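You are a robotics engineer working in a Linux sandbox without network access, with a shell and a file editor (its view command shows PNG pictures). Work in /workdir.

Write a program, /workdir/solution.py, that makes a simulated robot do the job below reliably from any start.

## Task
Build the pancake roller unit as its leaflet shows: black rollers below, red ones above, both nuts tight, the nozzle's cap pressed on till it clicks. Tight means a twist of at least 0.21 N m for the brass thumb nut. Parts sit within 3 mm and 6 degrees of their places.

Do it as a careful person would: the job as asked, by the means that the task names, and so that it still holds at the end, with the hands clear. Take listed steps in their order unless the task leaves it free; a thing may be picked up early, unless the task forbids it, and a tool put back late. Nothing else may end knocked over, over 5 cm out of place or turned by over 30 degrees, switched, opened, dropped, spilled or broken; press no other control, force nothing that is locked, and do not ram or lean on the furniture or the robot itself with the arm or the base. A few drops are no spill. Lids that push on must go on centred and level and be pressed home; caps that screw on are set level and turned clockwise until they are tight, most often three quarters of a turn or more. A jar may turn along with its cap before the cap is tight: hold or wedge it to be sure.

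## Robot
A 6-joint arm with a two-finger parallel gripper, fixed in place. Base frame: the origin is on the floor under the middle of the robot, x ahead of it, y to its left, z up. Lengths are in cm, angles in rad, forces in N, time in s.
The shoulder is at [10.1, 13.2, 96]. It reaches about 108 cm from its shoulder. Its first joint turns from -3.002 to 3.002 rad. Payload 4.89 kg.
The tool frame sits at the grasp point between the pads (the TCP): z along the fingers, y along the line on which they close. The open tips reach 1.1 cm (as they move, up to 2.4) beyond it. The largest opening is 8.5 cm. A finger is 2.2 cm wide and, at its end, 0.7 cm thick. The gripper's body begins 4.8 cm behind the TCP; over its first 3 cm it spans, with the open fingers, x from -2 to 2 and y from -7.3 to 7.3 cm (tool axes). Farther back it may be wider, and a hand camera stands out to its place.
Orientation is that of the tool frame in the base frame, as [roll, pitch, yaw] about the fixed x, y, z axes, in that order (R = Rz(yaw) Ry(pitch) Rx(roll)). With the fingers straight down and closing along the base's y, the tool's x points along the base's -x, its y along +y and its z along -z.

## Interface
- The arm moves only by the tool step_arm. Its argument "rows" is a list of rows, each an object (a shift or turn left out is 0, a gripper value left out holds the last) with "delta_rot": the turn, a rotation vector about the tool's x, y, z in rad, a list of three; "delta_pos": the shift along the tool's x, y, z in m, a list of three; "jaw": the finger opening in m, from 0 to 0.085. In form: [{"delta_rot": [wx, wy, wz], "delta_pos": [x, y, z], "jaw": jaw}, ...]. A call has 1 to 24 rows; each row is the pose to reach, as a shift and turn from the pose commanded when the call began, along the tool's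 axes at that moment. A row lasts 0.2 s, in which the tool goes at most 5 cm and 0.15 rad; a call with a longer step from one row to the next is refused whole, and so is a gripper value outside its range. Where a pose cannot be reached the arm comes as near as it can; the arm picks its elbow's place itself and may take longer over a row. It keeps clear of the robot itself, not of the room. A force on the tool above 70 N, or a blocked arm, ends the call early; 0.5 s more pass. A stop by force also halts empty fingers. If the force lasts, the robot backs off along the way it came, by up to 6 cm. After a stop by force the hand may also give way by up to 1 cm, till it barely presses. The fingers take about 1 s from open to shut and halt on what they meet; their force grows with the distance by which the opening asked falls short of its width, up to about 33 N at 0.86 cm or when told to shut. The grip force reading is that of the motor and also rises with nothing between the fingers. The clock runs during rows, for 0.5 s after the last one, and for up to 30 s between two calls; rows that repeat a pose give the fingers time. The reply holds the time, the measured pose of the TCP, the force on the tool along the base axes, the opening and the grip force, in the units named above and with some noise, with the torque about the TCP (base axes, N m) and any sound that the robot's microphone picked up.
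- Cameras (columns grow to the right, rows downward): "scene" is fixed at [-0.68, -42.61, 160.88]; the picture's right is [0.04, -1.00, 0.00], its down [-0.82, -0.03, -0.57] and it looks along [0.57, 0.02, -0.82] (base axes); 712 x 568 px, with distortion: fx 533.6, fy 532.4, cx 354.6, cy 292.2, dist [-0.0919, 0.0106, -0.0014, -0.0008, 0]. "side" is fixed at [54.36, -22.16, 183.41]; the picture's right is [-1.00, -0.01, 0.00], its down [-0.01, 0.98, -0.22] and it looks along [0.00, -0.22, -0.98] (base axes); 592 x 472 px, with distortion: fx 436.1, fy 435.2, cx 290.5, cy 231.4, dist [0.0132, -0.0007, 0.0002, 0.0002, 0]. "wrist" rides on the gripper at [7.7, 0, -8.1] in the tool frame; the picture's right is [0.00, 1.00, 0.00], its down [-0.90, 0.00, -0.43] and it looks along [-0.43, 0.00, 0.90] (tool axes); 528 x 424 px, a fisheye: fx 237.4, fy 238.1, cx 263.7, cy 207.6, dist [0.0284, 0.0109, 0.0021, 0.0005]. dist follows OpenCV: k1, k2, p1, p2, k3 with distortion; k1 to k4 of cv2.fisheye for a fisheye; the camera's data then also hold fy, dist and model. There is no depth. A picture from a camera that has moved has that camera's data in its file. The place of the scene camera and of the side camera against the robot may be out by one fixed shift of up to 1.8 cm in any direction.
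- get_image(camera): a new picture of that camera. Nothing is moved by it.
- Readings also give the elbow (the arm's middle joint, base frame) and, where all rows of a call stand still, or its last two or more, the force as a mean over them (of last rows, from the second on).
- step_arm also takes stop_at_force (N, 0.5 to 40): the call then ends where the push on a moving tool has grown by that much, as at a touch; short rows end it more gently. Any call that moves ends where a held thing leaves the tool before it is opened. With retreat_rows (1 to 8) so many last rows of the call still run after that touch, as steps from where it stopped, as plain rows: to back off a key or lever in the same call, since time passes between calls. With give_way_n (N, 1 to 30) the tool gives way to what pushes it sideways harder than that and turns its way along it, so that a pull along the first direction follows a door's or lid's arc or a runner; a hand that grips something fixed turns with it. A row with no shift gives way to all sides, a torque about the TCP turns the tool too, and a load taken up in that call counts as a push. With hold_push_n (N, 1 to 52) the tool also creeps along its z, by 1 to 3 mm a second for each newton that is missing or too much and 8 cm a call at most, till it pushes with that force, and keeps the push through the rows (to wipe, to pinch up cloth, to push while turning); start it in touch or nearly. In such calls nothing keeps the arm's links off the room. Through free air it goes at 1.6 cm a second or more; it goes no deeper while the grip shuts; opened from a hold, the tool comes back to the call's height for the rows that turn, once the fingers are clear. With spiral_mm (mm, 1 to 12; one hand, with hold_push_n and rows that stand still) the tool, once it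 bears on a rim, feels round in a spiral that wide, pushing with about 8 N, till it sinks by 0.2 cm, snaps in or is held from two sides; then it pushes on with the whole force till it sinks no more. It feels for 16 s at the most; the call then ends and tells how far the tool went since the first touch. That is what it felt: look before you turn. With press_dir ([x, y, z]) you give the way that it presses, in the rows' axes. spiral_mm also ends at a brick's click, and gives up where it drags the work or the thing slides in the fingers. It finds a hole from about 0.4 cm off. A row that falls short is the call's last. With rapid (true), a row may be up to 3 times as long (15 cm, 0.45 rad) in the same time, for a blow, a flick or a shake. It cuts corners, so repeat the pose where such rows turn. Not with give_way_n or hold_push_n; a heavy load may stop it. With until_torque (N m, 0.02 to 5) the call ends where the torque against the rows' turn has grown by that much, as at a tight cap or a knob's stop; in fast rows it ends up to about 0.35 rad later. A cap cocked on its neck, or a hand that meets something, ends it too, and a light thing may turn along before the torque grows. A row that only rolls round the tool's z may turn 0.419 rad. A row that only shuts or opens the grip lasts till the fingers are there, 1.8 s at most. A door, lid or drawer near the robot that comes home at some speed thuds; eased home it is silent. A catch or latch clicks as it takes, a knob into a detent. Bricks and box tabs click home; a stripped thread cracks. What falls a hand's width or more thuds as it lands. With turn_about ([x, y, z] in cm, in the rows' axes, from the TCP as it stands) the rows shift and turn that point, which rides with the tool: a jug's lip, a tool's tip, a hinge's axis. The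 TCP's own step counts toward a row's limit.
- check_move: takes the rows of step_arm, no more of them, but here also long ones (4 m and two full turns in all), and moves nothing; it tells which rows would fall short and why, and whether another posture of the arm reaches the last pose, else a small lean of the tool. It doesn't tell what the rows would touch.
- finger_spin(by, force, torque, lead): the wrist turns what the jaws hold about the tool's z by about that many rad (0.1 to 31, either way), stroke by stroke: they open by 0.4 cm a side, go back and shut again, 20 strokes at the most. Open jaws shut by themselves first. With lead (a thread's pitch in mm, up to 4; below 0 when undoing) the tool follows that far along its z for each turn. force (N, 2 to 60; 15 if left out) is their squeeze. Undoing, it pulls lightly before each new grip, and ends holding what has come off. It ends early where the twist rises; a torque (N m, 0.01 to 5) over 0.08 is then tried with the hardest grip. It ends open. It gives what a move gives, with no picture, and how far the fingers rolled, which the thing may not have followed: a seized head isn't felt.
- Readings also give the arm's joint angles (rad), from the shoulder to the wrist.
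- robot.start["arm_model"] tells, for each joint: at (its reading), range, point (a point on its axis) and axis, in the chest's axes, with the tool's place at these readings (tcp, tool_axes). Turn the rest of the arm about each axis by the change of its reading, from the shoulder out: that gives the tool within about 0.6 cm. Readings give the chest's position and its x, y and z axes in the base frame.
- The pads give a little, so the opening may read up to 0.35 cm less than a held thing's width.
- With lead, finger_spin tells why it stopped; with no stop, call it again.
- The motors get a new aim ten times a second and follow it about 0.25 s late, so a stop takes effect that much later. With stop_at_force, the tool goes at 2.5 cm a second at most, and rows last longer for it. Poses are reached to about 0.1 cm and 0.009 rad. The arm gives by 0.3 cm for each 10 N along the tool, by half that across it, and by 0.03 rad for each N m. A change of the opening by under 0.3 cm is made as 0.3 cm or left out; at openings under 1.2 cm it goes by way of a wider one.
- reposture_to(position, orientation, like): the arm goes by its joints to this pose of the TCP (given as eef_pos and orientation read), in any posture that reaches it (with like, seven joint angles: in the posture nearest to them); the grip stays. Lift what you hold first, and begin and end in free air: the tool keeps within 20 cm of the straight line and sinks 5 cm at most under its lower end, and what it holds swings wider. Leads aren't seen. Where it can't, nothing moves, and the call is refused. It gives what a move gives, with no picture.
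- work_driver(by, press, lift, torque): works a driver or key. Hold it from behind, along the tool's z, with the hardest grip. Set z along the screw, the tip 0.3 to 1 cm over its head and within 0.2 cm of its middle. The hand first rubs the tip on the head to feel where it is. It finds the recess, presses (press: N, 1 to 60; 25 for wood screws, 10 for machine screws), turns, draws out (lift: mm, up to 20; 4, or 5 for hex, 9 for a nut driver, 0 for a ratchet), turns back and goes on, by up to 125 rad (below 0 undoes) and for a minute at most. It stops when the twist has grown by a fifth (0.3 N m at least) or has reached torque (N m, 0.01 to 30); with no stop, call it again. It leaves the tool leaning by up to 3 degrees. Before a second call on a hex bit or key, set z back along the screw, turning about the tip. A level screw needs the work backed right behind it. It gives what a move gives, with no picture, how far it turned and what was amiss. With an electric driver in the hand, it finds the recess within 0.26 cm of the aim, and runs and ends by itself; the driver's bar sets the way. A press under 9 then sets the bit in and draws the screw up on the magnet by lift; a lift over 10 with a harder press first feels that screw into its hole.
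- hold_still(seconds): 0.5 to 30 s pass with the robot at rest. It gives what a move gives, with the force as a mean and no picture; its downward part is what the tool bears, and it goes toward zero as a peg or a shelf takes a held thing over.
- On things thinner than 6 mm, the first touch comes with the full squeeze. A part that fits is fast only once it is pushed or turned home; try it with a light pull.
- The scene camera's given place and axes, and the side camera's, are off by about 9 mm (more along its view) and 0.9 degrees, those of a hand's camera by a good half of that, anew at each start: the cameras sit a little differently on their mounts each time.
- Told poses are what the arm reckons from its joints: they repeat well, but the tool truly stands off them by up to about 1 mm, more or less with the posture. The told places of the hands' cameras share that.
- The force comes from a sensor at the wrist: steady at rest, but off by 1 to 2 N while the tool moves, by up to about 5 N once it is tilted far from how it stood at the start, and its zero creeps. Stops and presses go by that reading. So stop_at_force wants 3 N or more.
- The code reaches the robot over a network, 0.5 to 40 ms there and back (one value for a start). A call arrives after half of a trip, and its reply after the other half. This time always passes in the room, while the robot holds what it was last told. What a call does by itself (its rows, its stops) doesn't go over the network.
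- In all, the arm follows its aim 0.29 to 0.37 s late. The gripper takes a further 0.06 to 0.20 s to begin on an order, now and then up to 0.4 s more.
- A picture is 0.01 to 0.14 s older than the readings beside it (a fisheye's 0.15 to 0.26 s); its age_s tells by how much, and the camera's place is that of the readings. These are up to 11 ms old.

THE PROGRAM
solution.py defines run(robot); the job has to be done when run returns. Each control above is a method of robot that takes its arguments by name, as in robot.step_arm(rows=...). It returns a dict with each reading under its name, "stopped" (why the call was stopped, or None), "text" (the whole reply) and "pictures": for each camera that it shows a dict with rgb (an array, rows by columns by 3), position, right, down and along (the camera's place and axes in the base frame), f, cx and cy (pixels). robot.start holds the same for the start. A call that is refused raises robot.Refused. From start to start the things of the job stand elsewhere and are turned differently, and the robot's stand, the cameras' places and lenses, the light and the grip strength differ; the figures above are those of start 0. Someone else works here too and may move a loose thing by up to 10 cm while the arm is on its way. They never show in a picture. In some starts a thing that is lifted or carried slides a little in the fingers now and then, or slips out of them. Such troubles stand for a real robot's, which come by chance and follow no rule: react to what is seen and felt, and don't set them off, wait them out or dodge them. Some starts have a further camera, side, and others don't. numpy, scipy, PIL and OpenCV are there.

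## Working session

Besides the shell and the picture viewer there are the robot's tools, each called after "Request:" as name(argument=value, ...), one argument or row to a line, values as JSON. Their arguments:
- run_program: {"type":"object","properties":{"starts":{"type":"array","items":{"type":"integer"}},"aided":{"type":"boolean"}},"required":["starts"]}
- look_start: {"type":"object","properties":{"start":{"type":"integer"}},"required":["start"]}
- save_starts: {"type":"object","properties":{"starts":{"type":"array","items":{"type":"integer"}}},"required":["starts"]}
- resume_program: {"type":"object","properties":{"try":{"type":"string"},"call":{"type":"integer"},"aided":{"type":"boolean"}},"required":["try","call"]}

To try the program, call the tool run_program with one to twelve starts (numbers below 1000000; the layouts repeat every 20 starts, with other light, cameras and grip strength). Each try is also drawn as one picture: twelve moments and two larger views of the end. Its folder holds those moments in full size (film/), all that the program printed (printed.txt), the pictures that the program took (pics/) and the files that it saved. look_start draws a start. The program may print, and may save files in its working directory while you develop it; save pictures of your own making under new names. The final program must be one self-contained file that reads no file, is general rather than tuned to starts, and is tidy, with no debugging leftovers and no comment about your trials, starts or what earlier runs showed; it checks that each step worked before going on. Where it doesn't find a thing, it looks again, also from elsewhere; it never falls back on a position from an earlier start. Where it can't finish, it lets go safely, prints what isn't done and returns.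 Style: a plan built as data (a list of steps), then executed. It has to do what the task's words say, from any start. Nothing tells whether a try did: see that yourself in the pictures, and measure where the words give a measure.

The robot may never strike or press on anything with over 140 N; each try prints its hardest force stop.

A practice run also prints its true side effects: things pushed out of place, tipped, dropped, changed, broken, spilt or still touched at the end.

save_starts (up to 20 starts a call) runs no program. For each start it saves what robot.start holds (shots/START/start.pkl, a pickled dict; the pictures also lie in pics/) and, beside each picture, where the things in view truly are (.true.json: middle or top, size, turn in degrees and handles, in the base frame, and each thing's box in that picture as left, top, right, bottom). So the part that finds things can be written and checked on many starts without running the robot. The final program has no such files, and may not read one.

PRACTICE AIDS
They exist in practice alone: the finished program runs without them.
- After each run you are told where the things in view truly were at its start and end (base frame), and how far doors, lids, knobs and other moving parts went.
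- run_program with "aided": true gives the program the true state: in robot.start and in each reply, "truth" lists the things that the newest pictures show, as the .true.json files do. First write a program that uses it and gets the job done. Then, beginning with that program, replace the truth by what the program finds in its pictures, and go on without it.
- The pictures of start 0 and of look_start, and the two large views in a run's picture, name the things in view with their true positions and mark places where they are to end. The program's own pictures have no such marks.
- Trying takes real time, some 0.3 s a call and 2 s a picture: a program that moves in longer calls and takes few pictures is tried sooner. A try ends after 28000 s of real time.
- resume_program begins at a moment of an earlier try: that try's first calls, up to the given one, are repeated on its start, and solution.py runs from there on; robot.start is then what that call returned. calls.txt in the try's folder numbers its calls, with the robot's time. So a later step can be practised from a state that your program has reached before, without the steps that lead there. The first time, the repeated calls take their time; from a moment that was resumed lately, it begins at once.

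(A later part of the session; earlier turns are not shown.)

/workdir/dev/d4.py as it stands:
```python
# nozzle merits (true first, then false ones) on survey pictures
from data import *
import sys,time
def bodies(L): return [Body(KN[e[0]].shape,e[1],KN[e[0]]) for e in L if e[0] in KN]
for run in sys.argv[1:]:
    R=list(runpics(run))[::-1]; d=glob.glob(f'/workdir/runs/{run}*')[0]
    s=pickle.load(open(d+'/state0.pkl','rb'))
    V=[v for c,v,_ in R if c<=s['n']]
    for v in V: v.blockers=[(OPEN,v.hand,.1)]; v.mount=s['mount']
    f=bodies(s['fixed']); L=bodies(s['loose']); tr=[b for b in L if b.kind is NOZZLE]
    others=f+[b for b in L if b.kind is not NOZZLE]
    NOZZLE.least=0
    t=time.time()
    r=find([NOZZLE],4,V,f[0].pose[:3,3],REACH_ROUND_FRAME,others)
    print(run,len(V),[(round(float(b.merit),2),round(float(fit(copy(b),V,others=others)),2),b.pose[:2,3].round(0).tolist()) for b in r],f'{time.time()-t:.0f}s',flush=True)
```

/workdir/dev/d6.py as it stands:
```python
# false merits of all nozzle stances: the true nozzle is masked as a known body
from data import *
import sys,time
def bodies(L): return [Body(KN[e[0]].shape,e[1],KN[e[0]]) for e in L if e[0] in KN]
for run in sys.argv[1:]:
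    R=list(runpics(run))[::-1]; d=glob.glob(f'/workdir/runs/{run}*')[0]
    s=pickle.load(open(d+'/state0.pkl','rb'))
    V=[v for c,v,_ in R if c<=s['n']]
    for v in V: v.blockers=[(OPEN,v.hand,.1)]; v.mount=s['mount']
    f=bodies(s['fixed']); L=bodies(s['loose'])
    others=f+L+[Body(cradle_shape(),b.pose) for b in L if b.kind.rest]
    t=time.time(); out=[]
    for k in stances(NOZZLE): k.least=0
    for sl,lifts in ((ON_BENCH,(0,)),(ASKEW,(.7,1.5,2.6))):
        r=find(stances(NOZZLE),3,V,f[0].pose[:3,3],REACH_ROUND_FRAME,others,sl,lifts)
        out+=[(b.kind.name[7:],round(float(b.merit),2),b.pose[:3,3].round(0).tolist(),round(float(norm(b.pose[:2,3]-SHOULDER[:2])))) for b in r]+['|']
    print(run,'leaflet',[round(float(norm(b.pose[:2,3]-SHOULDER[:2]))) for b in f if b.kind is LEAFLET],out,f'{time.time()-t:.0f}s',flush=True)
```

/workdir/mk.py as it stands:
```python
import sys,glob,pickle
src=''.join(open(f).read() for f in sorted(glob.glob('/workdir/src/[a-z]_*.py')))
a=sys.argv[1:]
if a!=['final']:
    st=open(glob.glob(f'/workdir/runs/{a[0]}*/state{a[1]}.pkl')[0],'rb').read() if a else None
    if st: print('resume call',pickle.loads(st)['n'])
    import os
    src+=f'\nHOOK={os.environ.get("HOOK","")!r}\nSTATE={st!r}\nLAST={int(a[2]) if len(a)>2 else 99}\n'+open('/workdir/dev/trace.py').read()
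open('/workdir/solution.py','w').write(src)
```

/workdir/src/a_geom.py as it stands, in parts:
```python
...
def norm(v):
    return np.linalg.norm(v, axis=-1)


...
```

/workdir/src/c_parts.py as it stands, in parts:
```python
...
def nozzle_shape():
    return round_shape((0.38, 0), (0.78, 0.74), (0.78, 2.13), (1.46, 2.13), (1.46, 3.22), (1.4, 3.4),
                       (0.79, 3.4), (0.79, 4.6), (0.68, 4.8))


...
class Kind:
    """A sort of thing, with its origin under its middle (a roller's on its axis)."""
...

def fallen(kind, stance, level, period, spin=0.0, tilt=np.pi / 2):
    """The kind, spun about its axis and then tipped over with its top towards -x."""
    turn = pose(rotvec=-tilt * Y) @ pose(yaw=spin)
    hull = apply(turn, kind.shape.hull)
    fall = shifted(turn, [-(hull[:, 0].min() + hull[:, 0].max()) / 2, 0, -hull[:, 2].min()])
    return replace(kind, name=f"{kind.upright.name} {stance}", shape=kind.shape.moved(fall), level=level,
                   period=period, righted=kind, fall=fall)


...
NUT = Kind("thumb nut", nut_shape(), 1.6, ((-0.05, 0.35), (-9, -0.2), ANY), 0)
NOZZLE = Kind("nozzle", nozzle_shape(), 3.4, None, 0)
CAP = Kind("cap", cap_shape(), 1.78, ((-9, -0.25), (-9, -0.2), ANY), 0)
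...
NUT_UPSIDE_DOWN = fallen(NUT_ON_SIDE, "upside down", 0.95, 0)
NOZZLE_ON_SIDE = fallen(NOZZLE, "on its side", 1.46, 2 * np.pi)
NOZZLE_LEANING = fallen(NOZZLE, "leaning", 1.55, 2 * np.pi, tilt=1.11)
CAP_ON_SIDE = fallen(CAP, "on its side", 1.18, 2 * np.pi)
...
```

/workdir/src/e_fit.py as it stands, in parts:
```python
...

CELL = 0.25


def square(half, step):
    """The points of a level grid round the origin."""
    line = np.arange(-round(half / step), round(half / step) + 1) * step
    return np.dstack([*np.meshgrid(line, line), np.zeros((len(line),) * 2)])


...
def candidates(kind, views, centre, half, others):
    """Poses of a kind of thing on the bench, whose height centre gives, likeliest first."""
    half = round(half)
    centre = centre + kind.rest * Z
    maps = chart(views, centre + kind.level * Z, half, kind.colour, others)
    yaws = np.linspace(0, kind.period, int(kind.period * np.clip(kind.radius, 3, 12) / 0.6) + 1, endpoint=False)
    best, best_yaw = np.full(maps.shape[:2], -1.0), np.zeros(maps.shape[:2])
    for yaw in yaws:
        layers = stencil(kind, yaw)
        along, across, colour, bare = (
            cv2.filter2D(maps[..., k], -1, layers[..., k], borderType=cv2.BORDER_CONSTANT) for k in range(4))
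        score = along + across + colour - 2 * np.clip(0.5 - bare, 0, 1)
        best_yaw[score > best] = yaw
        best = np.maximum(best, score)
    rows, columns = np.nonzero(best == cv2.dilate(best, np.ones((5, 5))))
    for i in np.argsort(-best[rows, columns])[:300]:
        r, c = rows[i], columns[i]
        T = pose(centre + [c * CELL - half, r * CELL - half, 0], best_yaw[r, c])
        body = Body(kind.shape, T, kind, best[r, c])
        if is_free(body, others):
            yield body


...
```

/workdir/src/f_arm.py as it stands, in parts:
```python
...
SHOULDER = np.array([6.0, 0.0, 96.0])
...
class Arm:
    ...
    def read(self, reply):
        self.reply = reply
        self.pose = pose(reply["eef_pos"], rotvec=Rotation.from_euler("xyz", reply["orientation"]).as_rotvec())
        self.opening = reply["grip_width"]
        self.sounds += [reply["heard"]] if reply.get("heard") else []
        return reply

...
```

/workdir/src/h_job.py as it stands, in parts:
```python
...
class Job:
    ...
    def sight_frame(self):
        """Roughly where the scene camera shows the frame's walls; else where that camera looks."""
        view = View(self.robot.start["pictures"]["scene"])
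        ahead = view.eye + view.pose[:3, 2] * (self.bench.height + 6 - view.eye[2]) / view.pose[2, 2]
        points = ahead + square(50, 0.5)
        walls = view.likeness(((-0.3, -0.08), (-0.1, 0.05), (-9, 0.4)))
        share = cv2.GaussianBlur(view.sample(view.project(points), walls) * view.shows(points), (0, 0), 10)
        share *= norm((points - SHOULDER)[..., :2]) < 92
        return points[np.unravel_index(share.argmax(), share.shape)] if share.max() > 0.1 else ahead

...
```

```bash
cd /workdir; grep -n "NOZZLE = \|rows, columns = np.nonzero" src/*.py; python3 - <<'EOF'
import re
p='src/e_fit.py'; s=open(p).read()
s=s.replace('''    rows, columns = np.nonzero(best == cv2.dilate''','''    if kind.colour is None:  # any steel thing is much alike, so those far from the arm count less
        best -= 0.04 * np.maximum(norm((centre + square(half, CELL) - SHOULDER)[..., :2]) - EASY_REACH, 0)
    rows, columns = np.nonzero(best == cv2.dilate''')
s=s.replace("CELL = 0.25\n","CELL, EASY_REACH = 0.25, 92\n")
open(p,'w').write(s)
p='src/c_parts.py'; s=open(p).read()
s=s.replace('NOZZLE = Kind("nozzle", nozzle_shape(), 3.4, None, 0)','NOZZLE = Kind("nozzle", nozzle_shape(), 3.4, None, 0, least=2.0)')
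open(p,'w').write(s)
p='src/h_job.py'; s=open(p).read()
s=s.replace("[..., :2]) < 92","[..., :2]) < EASY_REACH")
open(p,'w').write(s)
EOF
grep -n "EASY_REACH\|least=2.0" src/*.py; cat dev/lib.py | head -20; cd dev; (timeout 1500 python3 d6.py 032_start6{6,4,9} > /tmp/d4a.txt 2>&1 &) ; (timeout 1500 python3 d6.py 029_start5{0,4,5} > /tmp/d4b.txt 2>&1 &); sh lg.sh 032_start63 6 | cut -c1-200 | head -40;  sh lg.sh 032_start65 1 | cut -c1-200 | head -40
```

```text
src/c_parts.py:184:NOZZLE = Kind("nozzle", nozzle_shape(), 3.4, None, 0)
src/e_fit.py:132:    rows, columns = np.nonzero(best == cv2.dilate(best, np.ones((5, 5))))
src/c_parts.py:175:BLACK = Kind("black roller", roller_shape(), 0.0, (*GREY, (-9, -0.4)), rest=2.5, least=2.0)
src/c_parts.py:177:SPACER = Kind("spacer", spacer_shape(), 2.82, ((-9, -0.12), (0.25, 9), ANY), least=2.05)
src/c_parts.py:184:NOZZLE = Kind("nozzle", nozzle_shape(), 3.4, None, 0, least=2.0)
src/e_fit.py:63:CELL, EASY_REACH = 0.25, 92
src/e_fit.py:133:        best -= 0.04 * np.maximum(norm((centre + square(half, CELL) - SHOULDER)[..., :2]) - EASY_REACH, 0)
src/h_job.py:106:        share *= norm((points - SHOULDER)[..., :2]) < EASY_REACH
import glob,pickle,json,os
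src=''.join(open(f).read() for f in sorted(glob.glob('/workdir/src/[a-z]_*.py')))
exec(compile(src,'solution','exec'))
def ortho(v,T,xr,yr,res,axes=(X,Y),img=None):
    xs=np.arange(xr[0],xr[1],res)+res/2; ys=np.arange(yr[1],yr[0],-res)-res/2
    A,B=np.meshgrid(xs,ys); P=apply(T,A[...,None]*axes[0]+B[...,None]*axes[1])
    uv=v.project(P).astype(np.float32)
    return np.clip(cv2.remap(v.rgb if img is None else img,uv[...,0],uv[...,1],cv2.INTER_CUBIC),0,255).astype(np.uint8)
def grid(im,xr,yr,res,step=1.0):
    im=im.copy()
    for x in np.arange(np.ceil(xr[0]/step)*step,xr[1],step):
        for y in np.arange(np.ceil(yr[0]/step)*step,yr[1],step):
            cv2.circle(im,(int((x-xr[0])/res),int((yr[1]-y)/res)),1,(255,0,255),-1)
        cv2.putText(im,f'{x:g}',(int((x-xr[0])/res)-6,10),0,0.35,(255,255,0))
    for y in np.arange(np.ceil(yr[0]/step)*step,yr[1],step): cv2.putText(im,f'{y:g}',(0,int((yr[1]-y)/res)+4),0,0.35,(255,255,0))
    return im
def save(name,rows):
    rows=[np.hstack([np.pad(i,((0,max(j.shape[0] for j in r)-i.shape[0]),(0,0),(0,0))) for i in r]) for r in rows]
    w=max(r.shape[1] for r in rows)
    cv2.imwrite(name,np.vstack([np.pad(r,((0,0),(0,w-r.shape[1]),(0,0))) for r in rows])[...,::-1].astype(np.uint8))
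STEP 6 spacer #136 t=316 cpu=105
 plan_hold t=316 #136 spacer [36. -70.27] pitch=0.00 off=0.0 open=3.1 on=True
take spacer #139 sup=0.81 d=[-0.04 -0.01 0] r=[0 0 -0.4]
 lower t=326 #140 left=0.05 F=[0.3, 0.0, -0.2] 
 set_jaw t=328 #141 open=0.84 g=0.0
held spacer #142 sup=0.12 d=[0.08 0 0] r=[0 0 0]
 set_jaw t=330 #143 open=3.11 g=0.0
## spacer: the fingers did not close on it as planned
search_near keeper bar #146 n=4 sup=0.96 d=[0.04 0.01 0] r=[0 0 -0.1]
 find spacer [(2, 3.43, [45.0, -73.0, 74.0])]
 plan_hold t=345 #152 spacer on its face [44.99 -72.98] pitch=-0.47 off=-1.1 open=3.6 on=True
take spacer on its face #154 sup=0.91 d=[-0.02 0 0] r=[0 0 -0.4]
 lower t=357 #155 left=-0.02 F=[-0.7, 2.7, -0.2] 
 set_jaw t=359 #156 open=2.21 g=21.5
held spacer on its face #157 sup=0.82 d=[-0.07 0.02 0.08] r=[0 -0.8 -0.1]
held spacer #161 sup=0.83 d=[0.02 0.01 0.01] r=[0 0.1 0]
 lower t=374 #162 left=-0.00 F=[-2.2, 0.1, 1.8] 
 lower t=377 #163 left=0.56 F=[-2.0, -0.1, 2.6] stop=True
 set_jaw t=379 #164 open=3.0 g=0.0
 set_jaw t=381 #165 open=3.61 g=0.1
## set_down t=381 #165 [68.81 -18.12 74.07]
 plan_hold t=381 #165 spacer [68.73 -18.03] pitch=0.00 off=0.0 open=3.1 on=True
take spacer #169 sup=0.83 d=[-0.13 0.16 0] r=[0 0 -0.2]
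 lower t=394 #170 left=-0.01 F=[0.5, 0.1, -0.3] 
 set_jaw t=397 #171 open=1.68 g=20.2
held spacer #172 sup=0.79 d=[-0.03 -0.04 0] r=[0 0 0]
 lower t=404 #174 left=-0.02 F=[0.2, 0.3, -0.2] 
held spacer #175 sup=0.68 d=[-0.01 0.02 0] r=[0 0 0]
frame #175 sup=0.75 d=[0.04 -0.01 -0.01] r=[0 0 0]
 lower t=410 #177 left=0.03 F=[0.0, 0.6, 0.8] 
 set_jaw t=412 #178 open=2.52 g=0.1
frame #180 sup=0.80 d=[-0.01 0.01 -0.01] r=[0 0 0]
inspect spacer #180 sup=0.74 d=[0.02 -0.01 0] r=[0 0 -0.1]
STEP 1 black roller #60 t=161 cpu=107
 plan_hold t=161 #60 black roller [88.2 -27.76] pitch=0.00 off=0.0 open=4.8 on=True
take black roller #63 sup=0.77 d=[-0.03 -0.03 0] r=[0 0 -0.1]
 lower t=170 #64 left=0.01 F=[0.1, -0.2, 0.8] 
 set_jaw t=173 #65 open=3.55 g=32.9
held black roller #66 sup=0.81 d=[0.02 -0.01 0] r=[0 0 0.2]
 lower t=180 #68 left=0.01 F=[0.6, 0.3, -1.7] 
held black roller #69 sup=0.65 d=[0 -0.01 0] r=[0 -0.1 0]
frame #69 sup=0.75 d=[0.07 0.01 0] r=[0 0 0]
 lower t=187 #72 left=0.04 F=[0.3, -0.2, -0.7] 
 set_jaw t=189 #73 open=4.48 g=0.0
frame #75 sup=0.77 d=[-0.08 -0.02 0.01] r=[0 0 0]
inspect black roller #75 sup=0.69 d=[-0.15 0.05 -0.29] r=[0 2. 0.2]
## black roller: it sits badly
 plan_hold t=190 #75 black roller [71.58 -37.75] pitch=-0.03 off=0.0 open=4.8 on=True
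 lower t=197 #79 left=0.02 F=[0.8, -0.5, 0.8] 
 set_jaw t=199 #80 open=3.52 g=27.2
held black roller #81 sup=0.44 d=[-0.04 0 0] r=[0 0 0.1]
 lower t=205 #83 left=0.02 F=[-0.1, 0.1, -1.5] 
held black roller #84 sup=0.69 d=[0.15 -0.03 0.23] r=[0 -2.5 -0.2]
frame #84 sup=0.77 d=[0.02 0.01 0] r=[0 0 0]
 lower t=212 #87 left=0.06 F=[0.8, -0.5, 0.7] 
 set_jaw t=214 #88 open=4.48 g=0.0
frame #90 sup=0.80 d=[-0.03 0 0] r=[0 0 0]
inspect black roller #90 sup=0.72 d=[-0.09 0.04 -0.23] r=[0 0.9 0.1]
```

```bash
sleep 570; cat /tmp/d4a.txt /tmp/d4b.txt | cut -c1-420
```

```text
032_start66 leaflet [97] [('', 2.23, [80.0, -48.0, 74.0], 88), '|', ('', 2.14, [80.0, -48.0, 74.0], 88), '|'] 372s
029_start50 leaflet [96] [('leaning', 1.78, [100.0, -12.0, 74.0], 94), ('leaning', 1.76, [105.0, -7.0, 74.0], 99), '|', ('leaning', 2.17, [89.0, -30.0, 77.0], 88), ('leaning', 2.01, [84.0, -35.0, 77.0], 85), ('on its side', 1.95, [67.0, -76.0, 77.0], 98), '|'] 375s
```

```bash
cd /workdir; python3 - <<'EOF'
p='src/c_parts.py'; s=open(p).read()
s=s.replace("def fallen(kind, stance, level, period, spin=0.0, tilt=np.pi / 2):","def fallen(kind, stance, level, period, spin=0.0, tilt=np.pi / 2, **changes):")
s=s.replace("period=period, righted=kind, fall=fall)","period=period, righted=kind, fall=fall, **changes)")
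s=s.replace('fallen(NOZZLE, "on its side", 1.46, 2 * np.pi)','fallen(NOZZLE, "on its side", 1.46, 2 * np.pi, least=2.25)')
s=s.replace('fallen(NOZZLE, "leaning", 1.55, 2 * np.pi, tilt=1.11)','fallen(NOZZLE, "leaning", 1.55, 2 * np.pi, tilt=1.11, least=2.25)')
open(p,'w').write(s)
EOF
sleep 400; cat /tmp/d4a.txt /tmp/d4b.txt | cut -c1-420; pkill -f d6.py; python3 mk.py; cd dev; python3 d4.py 032_start66 029_start50 029_start55
```

```text
032_start66 leaflet [97] [('', 2.23, [80.0, -48.0, 74.0], 88), '|', ('', 2.14, [80.0, -48.0, 74.0], 88), '|'] 372s
032_start64 leaflet [94] [('leaning', 1.44, [100.0, -10.0, 74.0], 95), '|', ('leaning', 2.12, [91.0, -15.0, 77.0], 87), ('on its side', 1.89, [74.0, -67.0, 76.0], 95), '|'] 371s
032_start69 leaflet [95] [('leaning', 1.56, [103.0, -1.0, 74.0], 97), '|', ('leaning', 2.09, [97.0, -17.0, 77.0], 92), ('', 1.78, [75.0, -63.0, 77.0], 93), '|'] 357s
029_start50 leaflet [96] [('leaning', 1.78, [100.0, -12.0, 74.0], 94), ('leaning', 1.76, [105.0, -7.0, 74.0], 99), '|', ('leaning', 2.17, [89.0, -30.0, 77.0], 88), ('leaning', 2.01, [84.0, -35.0, 77.0], 85), ('on its side', 1.95, [67.0, -76.0, 77.0], 98), '|'] 375s
029_start54 leaflet [91] [('leaning', 2.08, [94.0, -3.0, 74.0], 88), ('leaning', 1.8, [89.0, -8.0, 74.0], 83), '|', ('leaning', 2.08, [94.0, -3.0, 74.0], 88), ('', 1.84, [66.0, -70.0, 76.0], 92), ('on its side', 1.83, [77.0, -21.0, 76.0], 74), '|'] 344s
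029_start55 leaflet [89] [('leaning', 1.97, [101.0, 3.0, 74.0], 95), ('leaning', 1.82, [96.0, -1.0, 74.0], 90), ('leaning', 1.77, [96.0, 8.0, 74.0], 90), '|', ('', 1.97, [66.0, -63.0, 77.0], 87), ('leaning', 1.91, [96.0, -1.0, 75.0], 90), ('leaning', 1.81, [82.0, -9.0, 75.0], 77), '|'] 347s
032_start66 19 [(2.23, 0.49, [80.0, -48.0])] 9s
029_start50 19 [(2.92, 0.82, [35.0, -56.0])] 9s
029_start55 19 [(3.11, 0.81, [55.0, -22.0])] 8s
```

```bash
cd /workdir; sed -i 's/nozzle_shape(), 3.4, None, 0, least=2.0)/nozzle_shape(), 3.4, None, 0, least=2.05)/' src/c_parts.py; python3 mk.py; rm -rf /tmp/src_033; cp -r src /tmp/src_033; python3 -c "import ast;ast.parse(open('solution.py').read())"; df -h /workdir | tail -1
```

```text
/dev/vda        252G  3.1G   79G   4% /
```

Request:
run_program(
  starts=[72,73,74,75,76,77,78,79,80,81,82,83],
)

```text
start 72: the program ran to its end; ended at 1620 s after 574 calls; force stops 0; side effects: none; picture: runs/033_start72/film.png
truly, at the start (base frame, cm): roller frame middle [68.2, -41.4, 80.6], turned -135.0 degrees; crumb pan middle [75.5, -17.3, 74.9], turned -129.0 degrees; black roller middle [97.2, -21.0, 76.5], turned -128.0 degrees; black roller middle [89.6, -30.8, 76.5], turned -128.0 degrees; red roller middle [85.7, -35.6, 76.5], turned -128.0 degrees; red roller middle [93.4, -25.9, 76.5], turned -128.0 degrees; blue spacer middle [60.3, -22.6, 75.6], turned 82.0 degrees; blue spacer middle [48.9, -55.8, 75.6], turned 148.0 degrees; blue spacer middle [53.7, -53.6, 75.6], turned 37.0 degrees; blue spacer middle [37.8, -53.7, 75.6], turned 59.0 degrees; yellow wiper middle [43.3, -45.3, 75.3], turned -61.0 degrees; keeper bar middle [52.7, -67.2, 74.5], turned -128.0 degrees; keeper bar middle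 [61.7, -70.6, 74.5], turned -129.0 degrees; white bridge middle [37.3, -63.5, 74.5], turned 57.0 degrees; batter nozzle middle [58.1, -32.9, 76.4], turned 115.0 degrees; brass thumb nut middle [63.4, -57.0, 74.8], turned -111.0 degrees
truly, at the end (base frame, cm): roller frame middle [68.2, -41.4, 80.6], turned -135.0 degrees; crumb pan middle [68.3, -41.4, 75.9], turned -135.0 degrees; black roller middle [64.9, -44.8, 79.0], turned -135.0 degrees; black roller middle [71.7, -38.0, 79.0], turned -135.0 degrees; red roller middle [71.6, -38.0, 83.2], turned -135.0 degrees; red roller middle [64.9, -44.7, 83.2], turned -135.0 degrees; blue spacer middle [67.2, -33.6, 81.1], turned -135.0 degrees; blue spacer middle [60.4, -40.3, 81.1], turned 45.0 degrees; blue spacer middle [69.2, -49.1, 81.1], turned 45.0 degrees; blue spacer middle [76.0, -42.4, 81.1], turned -135.0 degrees; yellow wiper middle [63.0, -46.6, 82.3], turned 45.0 degrees; keeper bar middle [64.0, -37.0, 84.3], turned 45.0 degrees; keeper bar middle [72.7, -45.6, 84.3], turned 45.0 degrees; white bridge middle [68.2, -41.4, 85.3], turned 45.0 degrees; batter nozzle middle [68.2, -41.3, 86.0], turned 151.0 degrees; brass thumb nut middle [63.9, -37.0, 86.6], turned 122.0 degrees
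Stopped: the cap could not be fitted. Not done: cap

start 73: the program ran to its end; ended at 1009 s after 334 calls; force stops 0; side effects: none; picture: runs/033_start73/film.png
truly, at the start (base frame, cm): roller frame middle [59.1, -48.3, 80.6], turned -136.0 degrees; crumb pan middle [70.9, -18.8, 74.9], turned -127.0 degrees; black roller middle [90.3, -29.9, 76.5], turned -150.0 degrees; black roller middle [79.5, -36.1, 76.5], turned -150.0 degrees; red roller middle [74.1, -39.2, 76.5], turned -150.0 degrees; red roller middle [84.9, -33.0, 76.5], turned -150.0 degrees; blue spacer middle [47.1, -66.0, 75.6], turned -55.0 degrees; blue spacer middle [35.1, -53.5, 75.6], turned -42.0 degrees; blue spacer middle [47.8, -61.0, 75.6], turned -85.0 degrees; blue spacer middle [27.6, -67.4, 75.6], turned 153.0 degrees; yellow wiper middle [38.8, -58.2, 75.3], turned -42.0 degrees; keeper bar middle [46.9, -71.2, 74.5], turned -135.0 degrees; keeper bar middle [54.9, -84.1, 74.5], turned 88.0 degrees; white bridge middle [38.0, -67.1, 74.5], turned -39.0 degrees; batter nozzle middle [44.3, -40.4, 76.4], turned 138.0 degrees; brass thumb nut middle [52.4, -37.0, 74.8], turned -122.0 degrees
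truly, at the end (base frame, cm): roller frame middle [59.1, -48.3, 80.6], turned -136.0 degrees; crumb pan middle [59.1, -48.4, 75.9], turned -135.0 degrees; black roller middle [55.6, -51.7, 79.0], turned -136.0 degrees; black roller middle [62.4, -45.0, 79.0], turned -135.0 degrees; red roller middle [62.6, -44.9, 83.2], turned -136.0 degrees; red roller middle [55.7, -51.7, 83.2], turned -136.0 degrees; blue spacer middle [60.0, -56.0, 81.1], turned -136.0 degrees; blue spacer middle [58.2, -40.5, 81.1], turned 44.0 degrees; blue spacer middle [51.4, -47.2, 81.1], turned -136.0 degrees; blue spacer middle [66.9, -49.4, 81.1], turned 45.0 degrees; yellow wiper middle [53.7, -53.5, 82.3], turned 45.0 degrees; keeper bar middle [54.7, -43.9, 84.3], turned -136.0 degrees; keeper bar middle [63.4, -52.8, 84.3], turned 44.0 degrees; white bridge middle [59.0, -48.3, 85.3], turned 45.0 degrees; batter nozzle middle [59.0, -48.3, 86.0], turned 167.0 degrees; brass thumb nut middle [54.7, -43.9, 86.6], turned -138.0 degrees

start 74: the program ran to its end; ended at 1070 s after 358 calls; force stops 0; side effects: none; picture: runs/033_start74/film.png
truly, at the start (base frame, cm): roller frame middle [57.2, -51.0, 80.6], turned -128.0 degrees; crumb pan middle [65.5, -18.9, 74.9], turned -130.0 degrees; black roller middle [83.2, -23.6, 76.5], turned -132.0 degrees; black roller middle [74.9, -32.9, 76.5], turned -132.0 degrees; red roller middle [70.8, -37.5, 76.5], turned -132.0 degrees; red roller middle [79.0, -28.2, 76.5], turned -132.0 degrees; blue spacer middle [59.9, -67.7, 75.6], turned -67.0 degrees; blue spacer middle [51.6, -76.0, 75.6], turned -128.0 degrees; blue spacer middle [41.5, -58.5, 75.6], turned 80.0 degrees; blue spacer middle [22.4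, -66.6, 75.6], turned 48.0 degrees; yellow wiper middle [24.8, -59.6, 75.3], turned -157.0 degrees; keeper bar middle [40.8, -71.7, 74.5], turned 45.0 degrees; keeper bar middle [44.4, -75.4, 74.5], turned -138.0 degrees; white bridge middle [34.2, -67.6, 74.5], turned 137.0 degrees; batter nozzle middle [64.0, -62.5, 76.4], turned 49.0 degrees; brass thumb nut middle [75.8, -51.8, 74.8], turned 93.0 degrees
truly, at the end (base frame, cm): roller frame middle [57.2, -51.0, 80.6], turned -128.0 degrees; crumb pan middle [57.3, -50.9, 75.9], turned -128.0 degrees; black roller middle [54.3, -54.7, 79.0], turned -127.0 degrees; black roller middle [60.1, -47.1, 79.0], turned -128.0 degrees; red roller middle [60.2, -47.2, 83.2], turned -127.0 degrees; red roller middle [54.3, -54.9, 83.2], turned -128.0 degrees; blue spacer middle [49.4, -51.0, 81.1], turned -128.0 degrees; blue spacer middle [59.2, -58.6, 81.1], turned -128.0 degrees; blue spacer middle [55.2, -43.4, 81.1], turned -128.0 degrees; blue spacer middle [65.1, -50.9, 81.1], turned 52.0 degrees; yellow wiper middle [52.6, -56.9, 82.3], turned -128.0 degrees; keeper bar middle [52.4, -47.1, 84.3], turned 52.0 degrees; keeper bar middle [62.2, -54.8, 84.3], turned -128.0 degrees; white bridge middle [57.3, -51.1, 85.3], turned -128.0 degrees; batter nozzle middle [57.2, -51.1, 86.0], turned 41.0 degrees; brass thumb nut middle [62.1, -54.8, 86.6], turned 95.0 degrees

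start 75: the program ran to its end; ended at 1410 s after 493 calls; force stops 0; side effects: none; picture: runs/033_start75/film.png
truly, at the start (base frame, cm): roller frame middle [61.4, -45.1, 80.6], turned 49.0 degrees; crumb pan middle [74.6, -10.4, 74.9], turned -139.0 degrees; black roller middle [86.8, -20.3, 76.5], turned -133.0 degrees; black roller middle [78.3, -29.3, 76.5], turned -133.0 degrees; red roller middle [74.0, -33.8, 76.5], turned -133.0 degrees; red roller middle [82.5, -24.8, 76.5], turned -133.0 degrees; blue spacer middle [58.4, -32.0, 75.6], turned -150.0 degrees; blue spacer middle [31.1, -64.0, 75.6], turned 116.0 degrees; blue spacer middle [24.1, -59.1, 75.6], turned -19.0 degrees; blue spacer middle [41.2, -64.5, 75.6], turned 54.0 degrees; yellow wiper middle [33.2, -50.4, 75.3], turned -67.0 degrees; keeper bar middle [46.9, -64.1, 74.5], turned -135.0 degrees; keeper bar middle [48.2, -71.6, 74.5], turned 60.0 degrees; white bridge middle [41.4, -57.8, 74.5], turned 138.0 degrees; batter nozzle middle [55.2, -21.8, 76.4], turned -39.0 degrees; brass thumb nut middle [40.4, -40.6, 74.8], turned 92.0 degrees
truly, at the end (base frame, cm): roller frame middle [61.4, -45.1, 80.6], turned 49.0 degrees; crumb pan middle [61.5, -45.1, 75.9], turned -131.0 degrees; black roller middle [64.6, -41.5, 79.0], turned -131.0 degrees; black roller middle [58.4, -48.7, 79.0], turned -131.0 degrees; red roller middle [58.3, -48.9, 83.2], turned -131.0 degrees; red roller middle [64.6, -41.6, 83.2], turned -131.0 degrees; blue spacer middle [59.9, -37.5, 81.1], turned -131.0 degrees; blue spacer middle [53.6, -44.7, 81.1], turned 49.0 degrees; blue spacer middle [62.9, -52.8, 81.1], turned 49.0 degrees; blue spacer middle [69.2, -45.6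, 81.1], turned 49.0 degrees; yellow wiper middle [66.4, -39.5, 82.3], turned 49.0 degrees; keeper bar middle [66.1, -49.2, 84.3], turned -131.0 degrees; keeper bar middle [56.8, -41.1, 84.3], turned 49.0 degrees; white bridge middle [61.4, -45.2, 85.3], turned -131.0 degrees; batter nozzle middle [61.5, -45.2, 86.0], turned -35.0 degrees; brass thumb nut middle [56.8, -41.1, 86.6], turned 82.0 degrees

start 76: the program ran to its end; ended at 1086 s after 360 calls; force stops 0; side effects: none; picture: runs/033_start76/film.png
truly, at the start (base frame, cm): roller frame middle [64.8, -31.4, 80.6], turned -139.0 degrees; crumb pan middle [76.0, -4.0, 74.9], turned -133.0 degrees; black roller middle [92.5, -9.9, 76.5], turned -129.0 degrees; black roller middle [84.7, -19.6, 76.5], turned -129.0 degrees; red roller middle [80.9, -24.4, 76.5], turned -129.0 degrees; red roller middle [88.6, -14.7, 76.5], turned -129.0 degrees; blue spacer middle [35.6, -40.4, 75.6], turned 93.0 degrees; blue spacer middle [46.9, -33.8, 75.6], turned -4.0 degrees; blue spacer middle [32.9, -45.4, 75.6], turned 138.0 degrees; blue spacer middle [28.2, -47.1, 75.6], turned -179.0 degrees; yellow wiper middle [41.3, -43.6, 75.3], turned -45.0 degrees; keeper bar middle [47.9, -55.8, 74.5], turned -143.0 degrees; keeper bar middle [57.1, -56.8, 74.5], turned -140.0 degrees; white bridge middle [45.9, -46.0, 74.5], turned 139.0 degrees; batter nozzle middle [67.7, 1.3, 76.4], turned -118.0 degrees; brass thumb nut middle [71.2, -46.6, 74.8], turned -90.0 degrees
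truly, at the end (base frame, cm): roller frame middle [64.8, -31.4, 80.6], turned -139.0 degrees; crumb pan middle [64.8, -31.4, 75.9], turned -139.0 degrees; black roller middle [61.2, -34.5, 79.0], turned -139.0 degrees; black roller middle [68.4, -28.3, 79.0], turned -139.0 degrees; red roller middle [68.5, -28.2, 83.2], turned -139.0 degrees; red roller middle [61.1, -34.6, 83.2], turned -139.0 degrees; blue spacer middle [64.5, -23.6, 81.1], turned -139.0 degrees; blue spacer middle [65.2, -39.2, 81.1], turned 41.0 degrees; blue spacer middle [57.2, -29.8, 81.1], turned -140.0 degrees; blue spacer middle [72.5, -32.9, 81.1], turned -139.0 degrees; yellow wiper middle [59.1, -36.2, 82.3], turned 40.0 degrees; keeper bar middle [60.8, -26.7, 84.3], turned 41.0 degrees; keeper bar middle [68.9, -36.1, 84.3], turned 41.0 degrees; white bridge middle [64.8, -31.5, 85.3], turned -139.0 degrees; batter nozzle middle [64.9, -31.4, 86.0], turned -151.0 degrees; brass thumb nut middle [68.9, -36.1, 86.6], turned -137.0 degrees

start 77: the program ran to its end; ended at 1003 s after 331 calls; force stops 0; side effects: none; picture: runs/033_start77/film.png
truly, at the start (base frame, cm): roller frame middle [61.7, -45.2, 80.6], turned -138.0 degrees; crumb pan middle [71.8, -13.5, 74.9], turned -136.0 degrees; black roller middle [90.3, -23.7, 76.5], turned -151.0 degrees; black roller middle [79.4, -29.6, 76.5], turned -151.0 degrees; red roller middle [73.9, -32.6, 76.5], turned -151.0 degrees; red roller middle [84.8, -26.6, 76.5], turned -151.0 degrees; blue spacer middle [46.5, -50.1, 75.6], turned 92.0 degrees; blue spacer middle [59.7, -65.0, 75.6], turned -98.0 degrees; blue spacer middle [36.2, -39.6, 75.6], turned -89.0 degrees; blue spacer middle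 [43.4, -45.7, 75.6], turned -115.0 degrees; yellow wiper middle [28.5, -52.7, 75.3], turned -149.0 degrees; keeper bar middle [46.6, -63.4, 74.5], turned 40.0 degrees; keeper bar middle [50.8, -67.9, 74.5], turned -138.0 degrees; white bridge middle [39.4, -60.6, 74.5], turned -40.0 degrees; batter nozzle middle [57.9, -20.9, 76.4], turned 107.0 degrees; brass thumb nut middle [48.5, -29.1, 74.8], turned 55.0 degrees
truly, at the end (base frame, cm): roller frame middle [61.7, -45.2, 80.6], turned -138.0 degrees; crumb pan middle [61.7, -45.2, 75.9], turned -138.0 degrees; black roller middle [58.1, -48.4, 79.0], turned -138.0 degrees; black roller middle [65.2, -42.0, 79.0], turned -138.0 degrees; red roller middle [65.2, -42.0, 83.2], turned -138.0 degrees; red roller middle [58.2, -48.5, 83.2], turned -137.0 degrees; blue spacer middle [53.9, -43.9, 81.1], turned 42.0 degrees; blue spacer middle [62.2, -53.0, 81.1], turned -138.0 degrees; blue spacer middle [61.0, -37.4, 81.1], turned 42.0 degrees; blue spacer middle [69.4, -46.7, 81.1], turned 42.0 degrees; yellow wiper middle [56.2, -50.2, 82.3], turned -138.0 degrees; keeper bar middle [57.5, -40.6, 84.3], turned 42.0 degrees; keeper bar middle [65.8, -49.8, 84.3], turned -138.0 degrees; white bridge middle [61.6, -45.3, 85.3], turned 43.0 degrees; batter nozzle middle [61.6, -45.3, 86.0], turned 104.0 degrees; brass thumb nut middle [57.5, -40.6, 86.6], turned 21.0 degrees

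start 78: the program ran to its end; ended at 1282 s after 545 calls; force stops 0; side effects: ru wiper on the floor; picture: runs/033_start78/film.png
truly, at the start (base frame, cm): roller frame middle [57.9, -35.4, 80.6], turned -30.0 degrees; crumb pan middle [69.0, -3.3, 74.9], turned 52.0 degrees; black roller middle [91.0, -10.0, 76.5], turned -138.0 degrees; black roller middle [81.7, -18.3, 76.5], turned -138.0 degrees; red roller middle [77.1, -22.4, 76.5], turned -138.0 degrees; red roller middle [86.4, -14.1, 76.5], turned -138.0 degrees; blue spacer middle [31.7, -31.7, 75.6], turned 16.0 degrees; blue spacer middle [34.4, -46.9, 75.6], turned -103.0 degrees; blue spacer middle [29.0, -35.5, 75.6], turned 55.0 degrees; blue spacer middle [20.2, -45.6, 75.6], turned -124.0 degrees; yellow wiper middle [30.7, -39.0, 75.3], turned -42.0 degrees; keeper bar middle [52.9, -62.1, 74.5], turned -167.0 degrees; keeper bar middle [36.8, -63.4, 74.5], turned 137.0 degrees; white bridge middle [41.0, -52.0, 74.5], turned -33.0 degrees; batter nozzle middle [40.2, -19.0, 76.4], turned -34.0 degrees; brass thumb nut middle [49.5, -17.6, 74.8], turned 5.0 degrees
truly, at the end (base frame, cm): roller frame middle [57.9, -35.4, 80.6], turned -30.0 degrees; crumb pan middle [57.8, -35.4, 75.9], turned -30.0 degrees; black roller middle [62.1, -37.8, 79.0], turned 150.0 degrees; black roller middle [53.8, -33.0, 79.0], turned 150.0 degrees; red roller middle [53.8, -33.0, 83.2], turned 150.0 degrees; red roller middle [62.0, -37.8, 83.2], turned 150.0 degrees; blue spacer middle [50.6, -38.3, 81.1], turned 150.0 degrees; blue spacer middle [65.1, -32.5, 81.1], turned -30.0 degrees; blue spacer middle [56.9, -27.7, 81.1], turned 150.0 degrees; blue spacer middle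 [58.9, -43.1, 81.1], turned -30.0 degrees; yellow wiper middle [47.0, 10.6, 0.6], turned -149.0 degrees; keeper bar middle [52.9, -62.1, 74.5], turned -167.0 degrees; keeper bar middle [36.8, -63.4, 74.5], turned 137.0 degrees; white bridge middle [41.0, -52.0, 74.5], turned -33.0 degrees; batter nozzle middle [40.2, -19.0, 76.4], turned -34.0 degrees; brass thumb nut middle [49.5, -17.6, 74.8], turned 5.0 degrees
Stopped: the wiper could not be fitted. Not done: wiper, keeper bar, keeper bar, bridge, thumb nut, thumb nut, nozzle, cap

start 79: the program ran to its end; ended at 1091 s after 359 calls; force stops 0; side effects: none; picture: runs/033_start79/film.png
truly, at the start (base frame, cm): roller frame middle [73.0, -45.7, 80.6], turned 52.0 degrees; crumb pan middle [81.6, -14.3, 74.9], turned -133.0 degrees; black roller middle [102.5, -22.1, 76.5], turned -142.0 degrees; black roller middle [92.8, -29.8, 76.5], turned -142.0 degrees; red roller middle [87.9, -33.6, 76.5], turned -142.0 degrees; red roller middle [97.6, -25.9, 76.5], turned -142.0 degrees; blue spacer middle [50.5, -51.4, 75.6], turned 50.0 degrees; blue spacer middle [44.3, -51.0, 75.6], turned 86.0 degrees; blue spacer middle [49.3, -47.1, 75.6], turned -134.0 degrees; blue spacer middle [59.9, -33.3, 75.6], turned 47.0 degrees; yellow wiper middle [42.4, -68.8, 75.3], turned -152.0 degrees; keeper bar middle [56.0, -70.1, 74.5], turned -128.0 degrees; keeper bar middle [69.6, -83.8, 74.5], turned -77.0 degrees; white bridge middle [53.3, -61.1, 74.5], turned -59.0 degrees; batter nozzle middle [34.6, -55.0, 76.4], turned 0.0 degrees; brass thumb nut middle [67.7, -30.3, 74.8], turned -1.0 degrees
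truly, at the end (base frame, cm): roller frame middle [73.0, -45.7, 80.6], turned 52.0 degrees; crumb pan middle [73.1, -45.7, 75.9], turned -127.0 degrees; black roller middle [76.0, -42.0, 79.0], turned -127.0 degrees; black roller middle [70.1, -49.5, 79.0], turned -128.0 degrees; red roller middle [70.1, -49.6, 83.2], turned -128.0 degrees; red roller middle [76.0, -41.9, 83.2], turned -128.0 degrees; blue spacer middle [71.1, -38.1, 81.1], turned 52.0 degrees; blue spacer middle [65.2, -45.8, 81.1], turned 52.0 degrees; blue spacer middle [80.9, -45.7, 81.1], turned -128.0 degrees; blue spacer middle [75.0, -53.3, 81.1], turned 52.0 degrees; yellow wiper middle [77.6, -39.9, 82.3], turned -127.0 degrees; keeper bar middle [77.9, -49.5, 84.3], turned -128.0 degrees; keeper bar middle [68.0, -42.0, 84.3], turned 53.0 degrees; white bridge middle [73.1, -45.7, 85.3], turned 52.0 degrees; batter nozzle middle [73.1, -45.8, 86.0], turned 36.0 degrees; brass thumb nut middle [78.0, -49.5, 86.6], turned -15.0 degrees

start 80: the program ran to its end; ended at 1043 s after 338 calls; force stops 0; side effects: none; picture: runs/033_start80/film.png
truly, at the start (base frame, cm): roller frame middle [64.7, -44.9, 80.6], turned -135.0 degrees; crumb pan middle [77.5, -13.5, 74.9], turned -112.0 degrees; black roller middle [93.3, -23.3, 76.5], turned -135.0 degrees; black roller middle [84.6, -32.1, 76.5], turned -135.0 degrees; red roller middle [80.2, -36.5, 76.5], turned -135.0 degrees; red roller middle [89.0, -27.7, 76.5], turned -135.0 degrees; blue spacer middle [58.9, -32.2, 75.6], turned -80.0 degrees; blue spacer middle [59.7, -62.3, 75.6], turned -27.0 degrees; blue spacer middle [28.0, -62.9, 75.6], turned 134.0 degrees; blue spacer middle [50.3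, -53.0, 75.6], turned 96.0 degrees; yellow wiper middle [35.8, -56.4, 75.3], turned 100.0 degrees; keeper bar middle [76.1, -55.9, 74.5], turned -130.0 degrees; keeper bar middle [61.8, -78.9, 74.5], turned -41.0 degrees; white bridge middle [40.2, -71.6, 74.5], turned 66.0 degrees; batter nozzle middle [44.8, -63.2, 76.4], turned 53.0 degrees; brass thumb nut middle [61.5, -24.4, 74.8], turned 32.0 degrees
truly, at the end (base frame, cm): roller frame middle [64.7, -44.9, 80.6], turned -135.0 degrees; crumb pan middle [64.7, -44.9, 75.9], turned -135.0 degrees; black roller middle [61.3, -48.3, 79.0], turned -135.0 degrees; black roller middle [68.0, -41.5, 79.0], turned -135.0 degrees; red roller middle [68.1, -41.4, 83.2], turned -135.0 degrees; red roller middle [61.3, -48.4, 83.2], turned -135.0 degrees; blue spacer middle [63.7, -37.2, 81.1], turned 45.0 degrees; blue spacer middle [65.7, -52.7, 81.1], turned 45.0 degrees; blue spacer middle [72.5, -45.8, 81.1], turned -135.0 degrees; blue spacer middle [57.0, -43.9, 81.1], turned 45.0 degrees; yellow wiper middle [59.5, -50.2, 82.3], turned 45.0 degrees; keeper bar middle [60.3, -40.6, 84.3], turned -135.0 degrees; keeper bar middle [69.0, -49.3, 84.3], turned -135.0 degrees; white bridge middle [64.6, -44.9, 85.3], turned 45.0 degrees; batter nozzle middle [64.6, -45.0, 86.0], turned 68.0 degrees; brass thumb nut middle [60.3, -40.5, 86.6], turned -19.0 degrees

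start 81: the program ran to its end; ended at 1434 s after 482 calls; force stops 0; side effects: none; picture: runs/033_start81/film.png
truly, at the start (base frame, cm): roller frame middle [53.8, -41.0, 80.6], turned -134.0 degrees; crumb pan middle [65.9, -10.6, 74.9], turned -132.0 degrees; black roller middle [87.4, -22.6, 76.5], turned -136.0 degrees; black roller middle [78.5, -31.1, 76.5], turned -136.0 degrees; red roller middle [74.0, -35.4, 76.5], turned -136.0 degrees; red roller middle [82.9, -26.9, 76.5], turned -136.0 degrees; blue spacer middle [29.0, -47.1, 75.6], turned -1.0 degrees; blue spacer middle [58.5, -57.3, 75.6], turned 62.0 degrees; blue spacer middle [53.4, -59.4, 75.6], turned 21.0 degrees; blue spacer middle [32.7, -44.1, 75.6], turned 79.0 degrees; yellow wiper middle [30.1, -52.7, 75.3], turned -45.0 degrees; keeper bar middle [37.6, -65.0, 74.5], turned -127.0 degrees; keeper bar middle [43.9, -71.4, 74.5], turned 56.0 degrees; white bridge middle [36.2, -58.0, 74.5], turned -47.0 degrees; batter nozzle middle [17.9, -56.6, 76.4], turned 93.0 degrees; brass thumb nut middle [49.1, -27.6, 74.8], turned 33.0 degrees
truly, at the end (base frame, cm): roller frame middle [53.8, -41.0, 80.6], turned -134.0 degrees; crumb pan middle [53.9, -41.0, 75.9], turned -134.0 degrees; black roller middle [50.5, -44.4, 79.0], turned -134.0 degrees; black roller middle [57.3, -37.6, 79.0], turned -134.0 degrees; red roller middle [57.2, -37.5, 83.2], turned -134.0 degrees; red roller middle [50.5, -44.4, 83.2], turned -135.0 degrees; blue spacer middle [52.7, -33.3, 81.1], turned -134.0 degrees; blue spacer middle [54.9, -48.7, 81.1], turned 46.0 degrees; blue spacer middle [46.1, -40.1, 81.1], turned -134.0 degrees; blue spacer middle [61.6,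 -41.9, 81.1], turned 45.0 degrees; yellow wiper middle [48.7, -46.4, 82.3], turned 45.0 degrees; keeper bar middle [49.4, -36.7, 84.3], turned -134.0 degrees; keeper bar middle [58.4, -45.3, 84.3], turned 46.0 degrees; white bridge middle [53.8, -41.0, 85.3], turned 46.0 degrees; batter nozzle middle [53.7, -41.1, 86.0], turned 125.0 degrees; brass thumb nut middle [49.4, -36.7, 86.6], turned 14.0 degrees

start 82: the program ran to its end; ended at 1043 s after 536 calls; force stops 0; side effects: none; picture: runs/033_start82/film.png
truly, at the start (base frame, cm): roller frame middle [68.2, -41.4, 80.6], turned -135.0 degrees; crumb pan middle [77.3, -14.0, 74.9], turned -138.0 degrees; black roller middle [95.5, -18.8, 76.5], turned -116.0 degrees; black roller middle [90.0, -29.9, 76.5], turned -116.0 degrees; red roller middle [87.3, -35.5, 76.5], turned -116.0 degrees; red roller middle [92.8, -24.3, 76.5], turned -116.0 degrees; blue spacer middle [51.2, -43.3, 75.6], turned 6.0 degrees; blue spacer middle [44.4, -46.0, 75.6], turned 151.0 degrees; blue spacer middle [38.3, -48.2, 75.6], turned -116.0 degrees; blue spacer middle [45.8, -61.4, 75.6], turned 72.0 degrees; yellow wiper middle [51.5, -54.1, 75.3], turned -75.0 degrees; keeper bar middle [54.0, -64.1, 74.5], turned -135.0 degrees; keeper bar middle [60.9, -71.6, 74.5], turned 68.0 degrees; white bridge middle [38.0, -62.8, 74.5], turned 30.0 degrees; batter nozzle middle [77.0, -57.4, 76.4], turned -112.0 degrees; brass thumb nut middle [81.1, -48.6, 74.8], turned 76.0 degrees
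truly, at the end (base frame, cm): roller frame middle [68.2, -41.4, 80.6], turned -135.0 degrees; crumb pan middle [68.3, -41.3, 75.9], turned -135.0 degrees; black roller middle [64.9, -44.8, 79.0], turned -135.0 degrees; black roller middle [71.7, -38.0, 79.0], turned -135.0 degrees; red roller middle [71.6, -38.0, 83.2], turned -135.0 degrees; red roller middle [64.8, -44.8, 83.2], turned -135.0 degrees; blue spacer middle [60.5, -40.4, 81.1], turned -135.0 degrees; blue spacer middle [76.0, -42.4, 81.1], turned -135.0 degrees; blue spacer middle [67.2, -33.6, 81.1], turned 45.0 degrees; blue spacer middle [69.2, -49.2, 81.1], turned 45.0 degrees; yellow wiper middle [54.6, -46.2, 74.6], turned -47.0 degrees; keeper bar middle [54.0, -64.1, 74.5], turned -135.0 degrees; keeper bar middle [60.9, -71.6, 74.5], turned 68.0 degrees; white bridge middle [38.0, -62.8, 74.5], turned 30.0 degrees; batter nozzle middle [77.0, -57.4, 76.4], turned -112.0 degrees; brass thumb nut middle [81.1, -48.6, 74.8], turned 76.0 degrees
Stopped: the wiper could not be fitted. Not done: wiper, keeper bar, keeper bar, bridge, thumb nut, thumb nut, nozzle, cap

start 83: the program ran to its end; ended at 1348 s after 495 calls; force stops 0; side effects: none; picture: runs/033_start83/film.png
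truly, at the start (base frame, cm): roller frame middle [66.7, -44.0, 80.6], turned -43.0 degrees; crumb pan middle [67.0, -17.4, 74.9], turned -148.0 degrees; black roller middle [91.9, -21.7, 76.5], turned -136.0 degrees; black roller middle [82.9, -30.3, 76.5], turned -136.0 degrees; red roller middle [78.5, -34.6, 76.5], turned -136.0 degrees; red roller middle [87.4, -26.0, 76.5], turned -136.0 degrees; blue spacer middle [32.0, -59.3, 75.6], turned -49.0 degrees; blue spacer middle [36.0, -70.2, 75.6], turned -133.0 degrees; blue spacer middle [48.4, -53.5, 75.6], turned 154.0 degrees; blue spacer middle [43.4, -54.9, 75.6], turned 105.0 degrees; yellow wiper middle [48.4, -40.8, 75.3], turned -45.0 degrees; keeper bar middle [39.4, -60.5, 74.5], turned 133.0 degrees; keeper bar middle [56.0, -62.9, 74.5], turned 44.0 degrees; white bridge middle [62.8, -80.8, 74.5], turned -62.0 degrees; batter nozzle middle [22.5, -52.1, 76.4], turned 73.0 degrees; brass thumb nut middle [51.4, -26.3, 74.8], turned 35.0 degrees
truly, at the end (base frame, cm): roller frame middle [66.7, -44.0, 80.6], turned -43.0 degrees; crumb pan middle [66.7, -44.0, 75.9], turned 137.0 degrees; black roller middle [70.2, -47.3, 79.0], turned 137.0 degrees; black roller middle [63.2, -40.8, 79.0], turned 137.0 degrees; red roller middle [63.1, -40.7, 83.2], turned 137.0 degrees; red roller middle [70.2, -47.4, 83.2], turned 137.0 degrees; blue spacer middle [59.0, -45.3, 81.1], turned -43.0 degrees; blue spacer middle [74.4, -42.8, 81.1], turned -43.0 degrees; blue spacer middle [66.0, -51.9, 81.1], turned 137.0 degrees; blue spacer middle [67.4, -36.2, 81.1], turned 137.0 degrees; yellow wiper middle [72.2, -49.1, 82.3], turned 137.0 degrees; keeper bar middle [62.5, -48.6, 84.3], turned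 137.0 degrees; keeper bar middle [70.9, -39.5, 84.3], turned 137.0 degrees; white bridge middle [66.8, -44.0, 85.3], turned 137.0 degrees; batter nozzle middle [66.7, -44.1, 86.0], turned 123.0 degrees; brass thumb nut middle [62.4, -48.6, 86.6], turned 25.0 degrees
```

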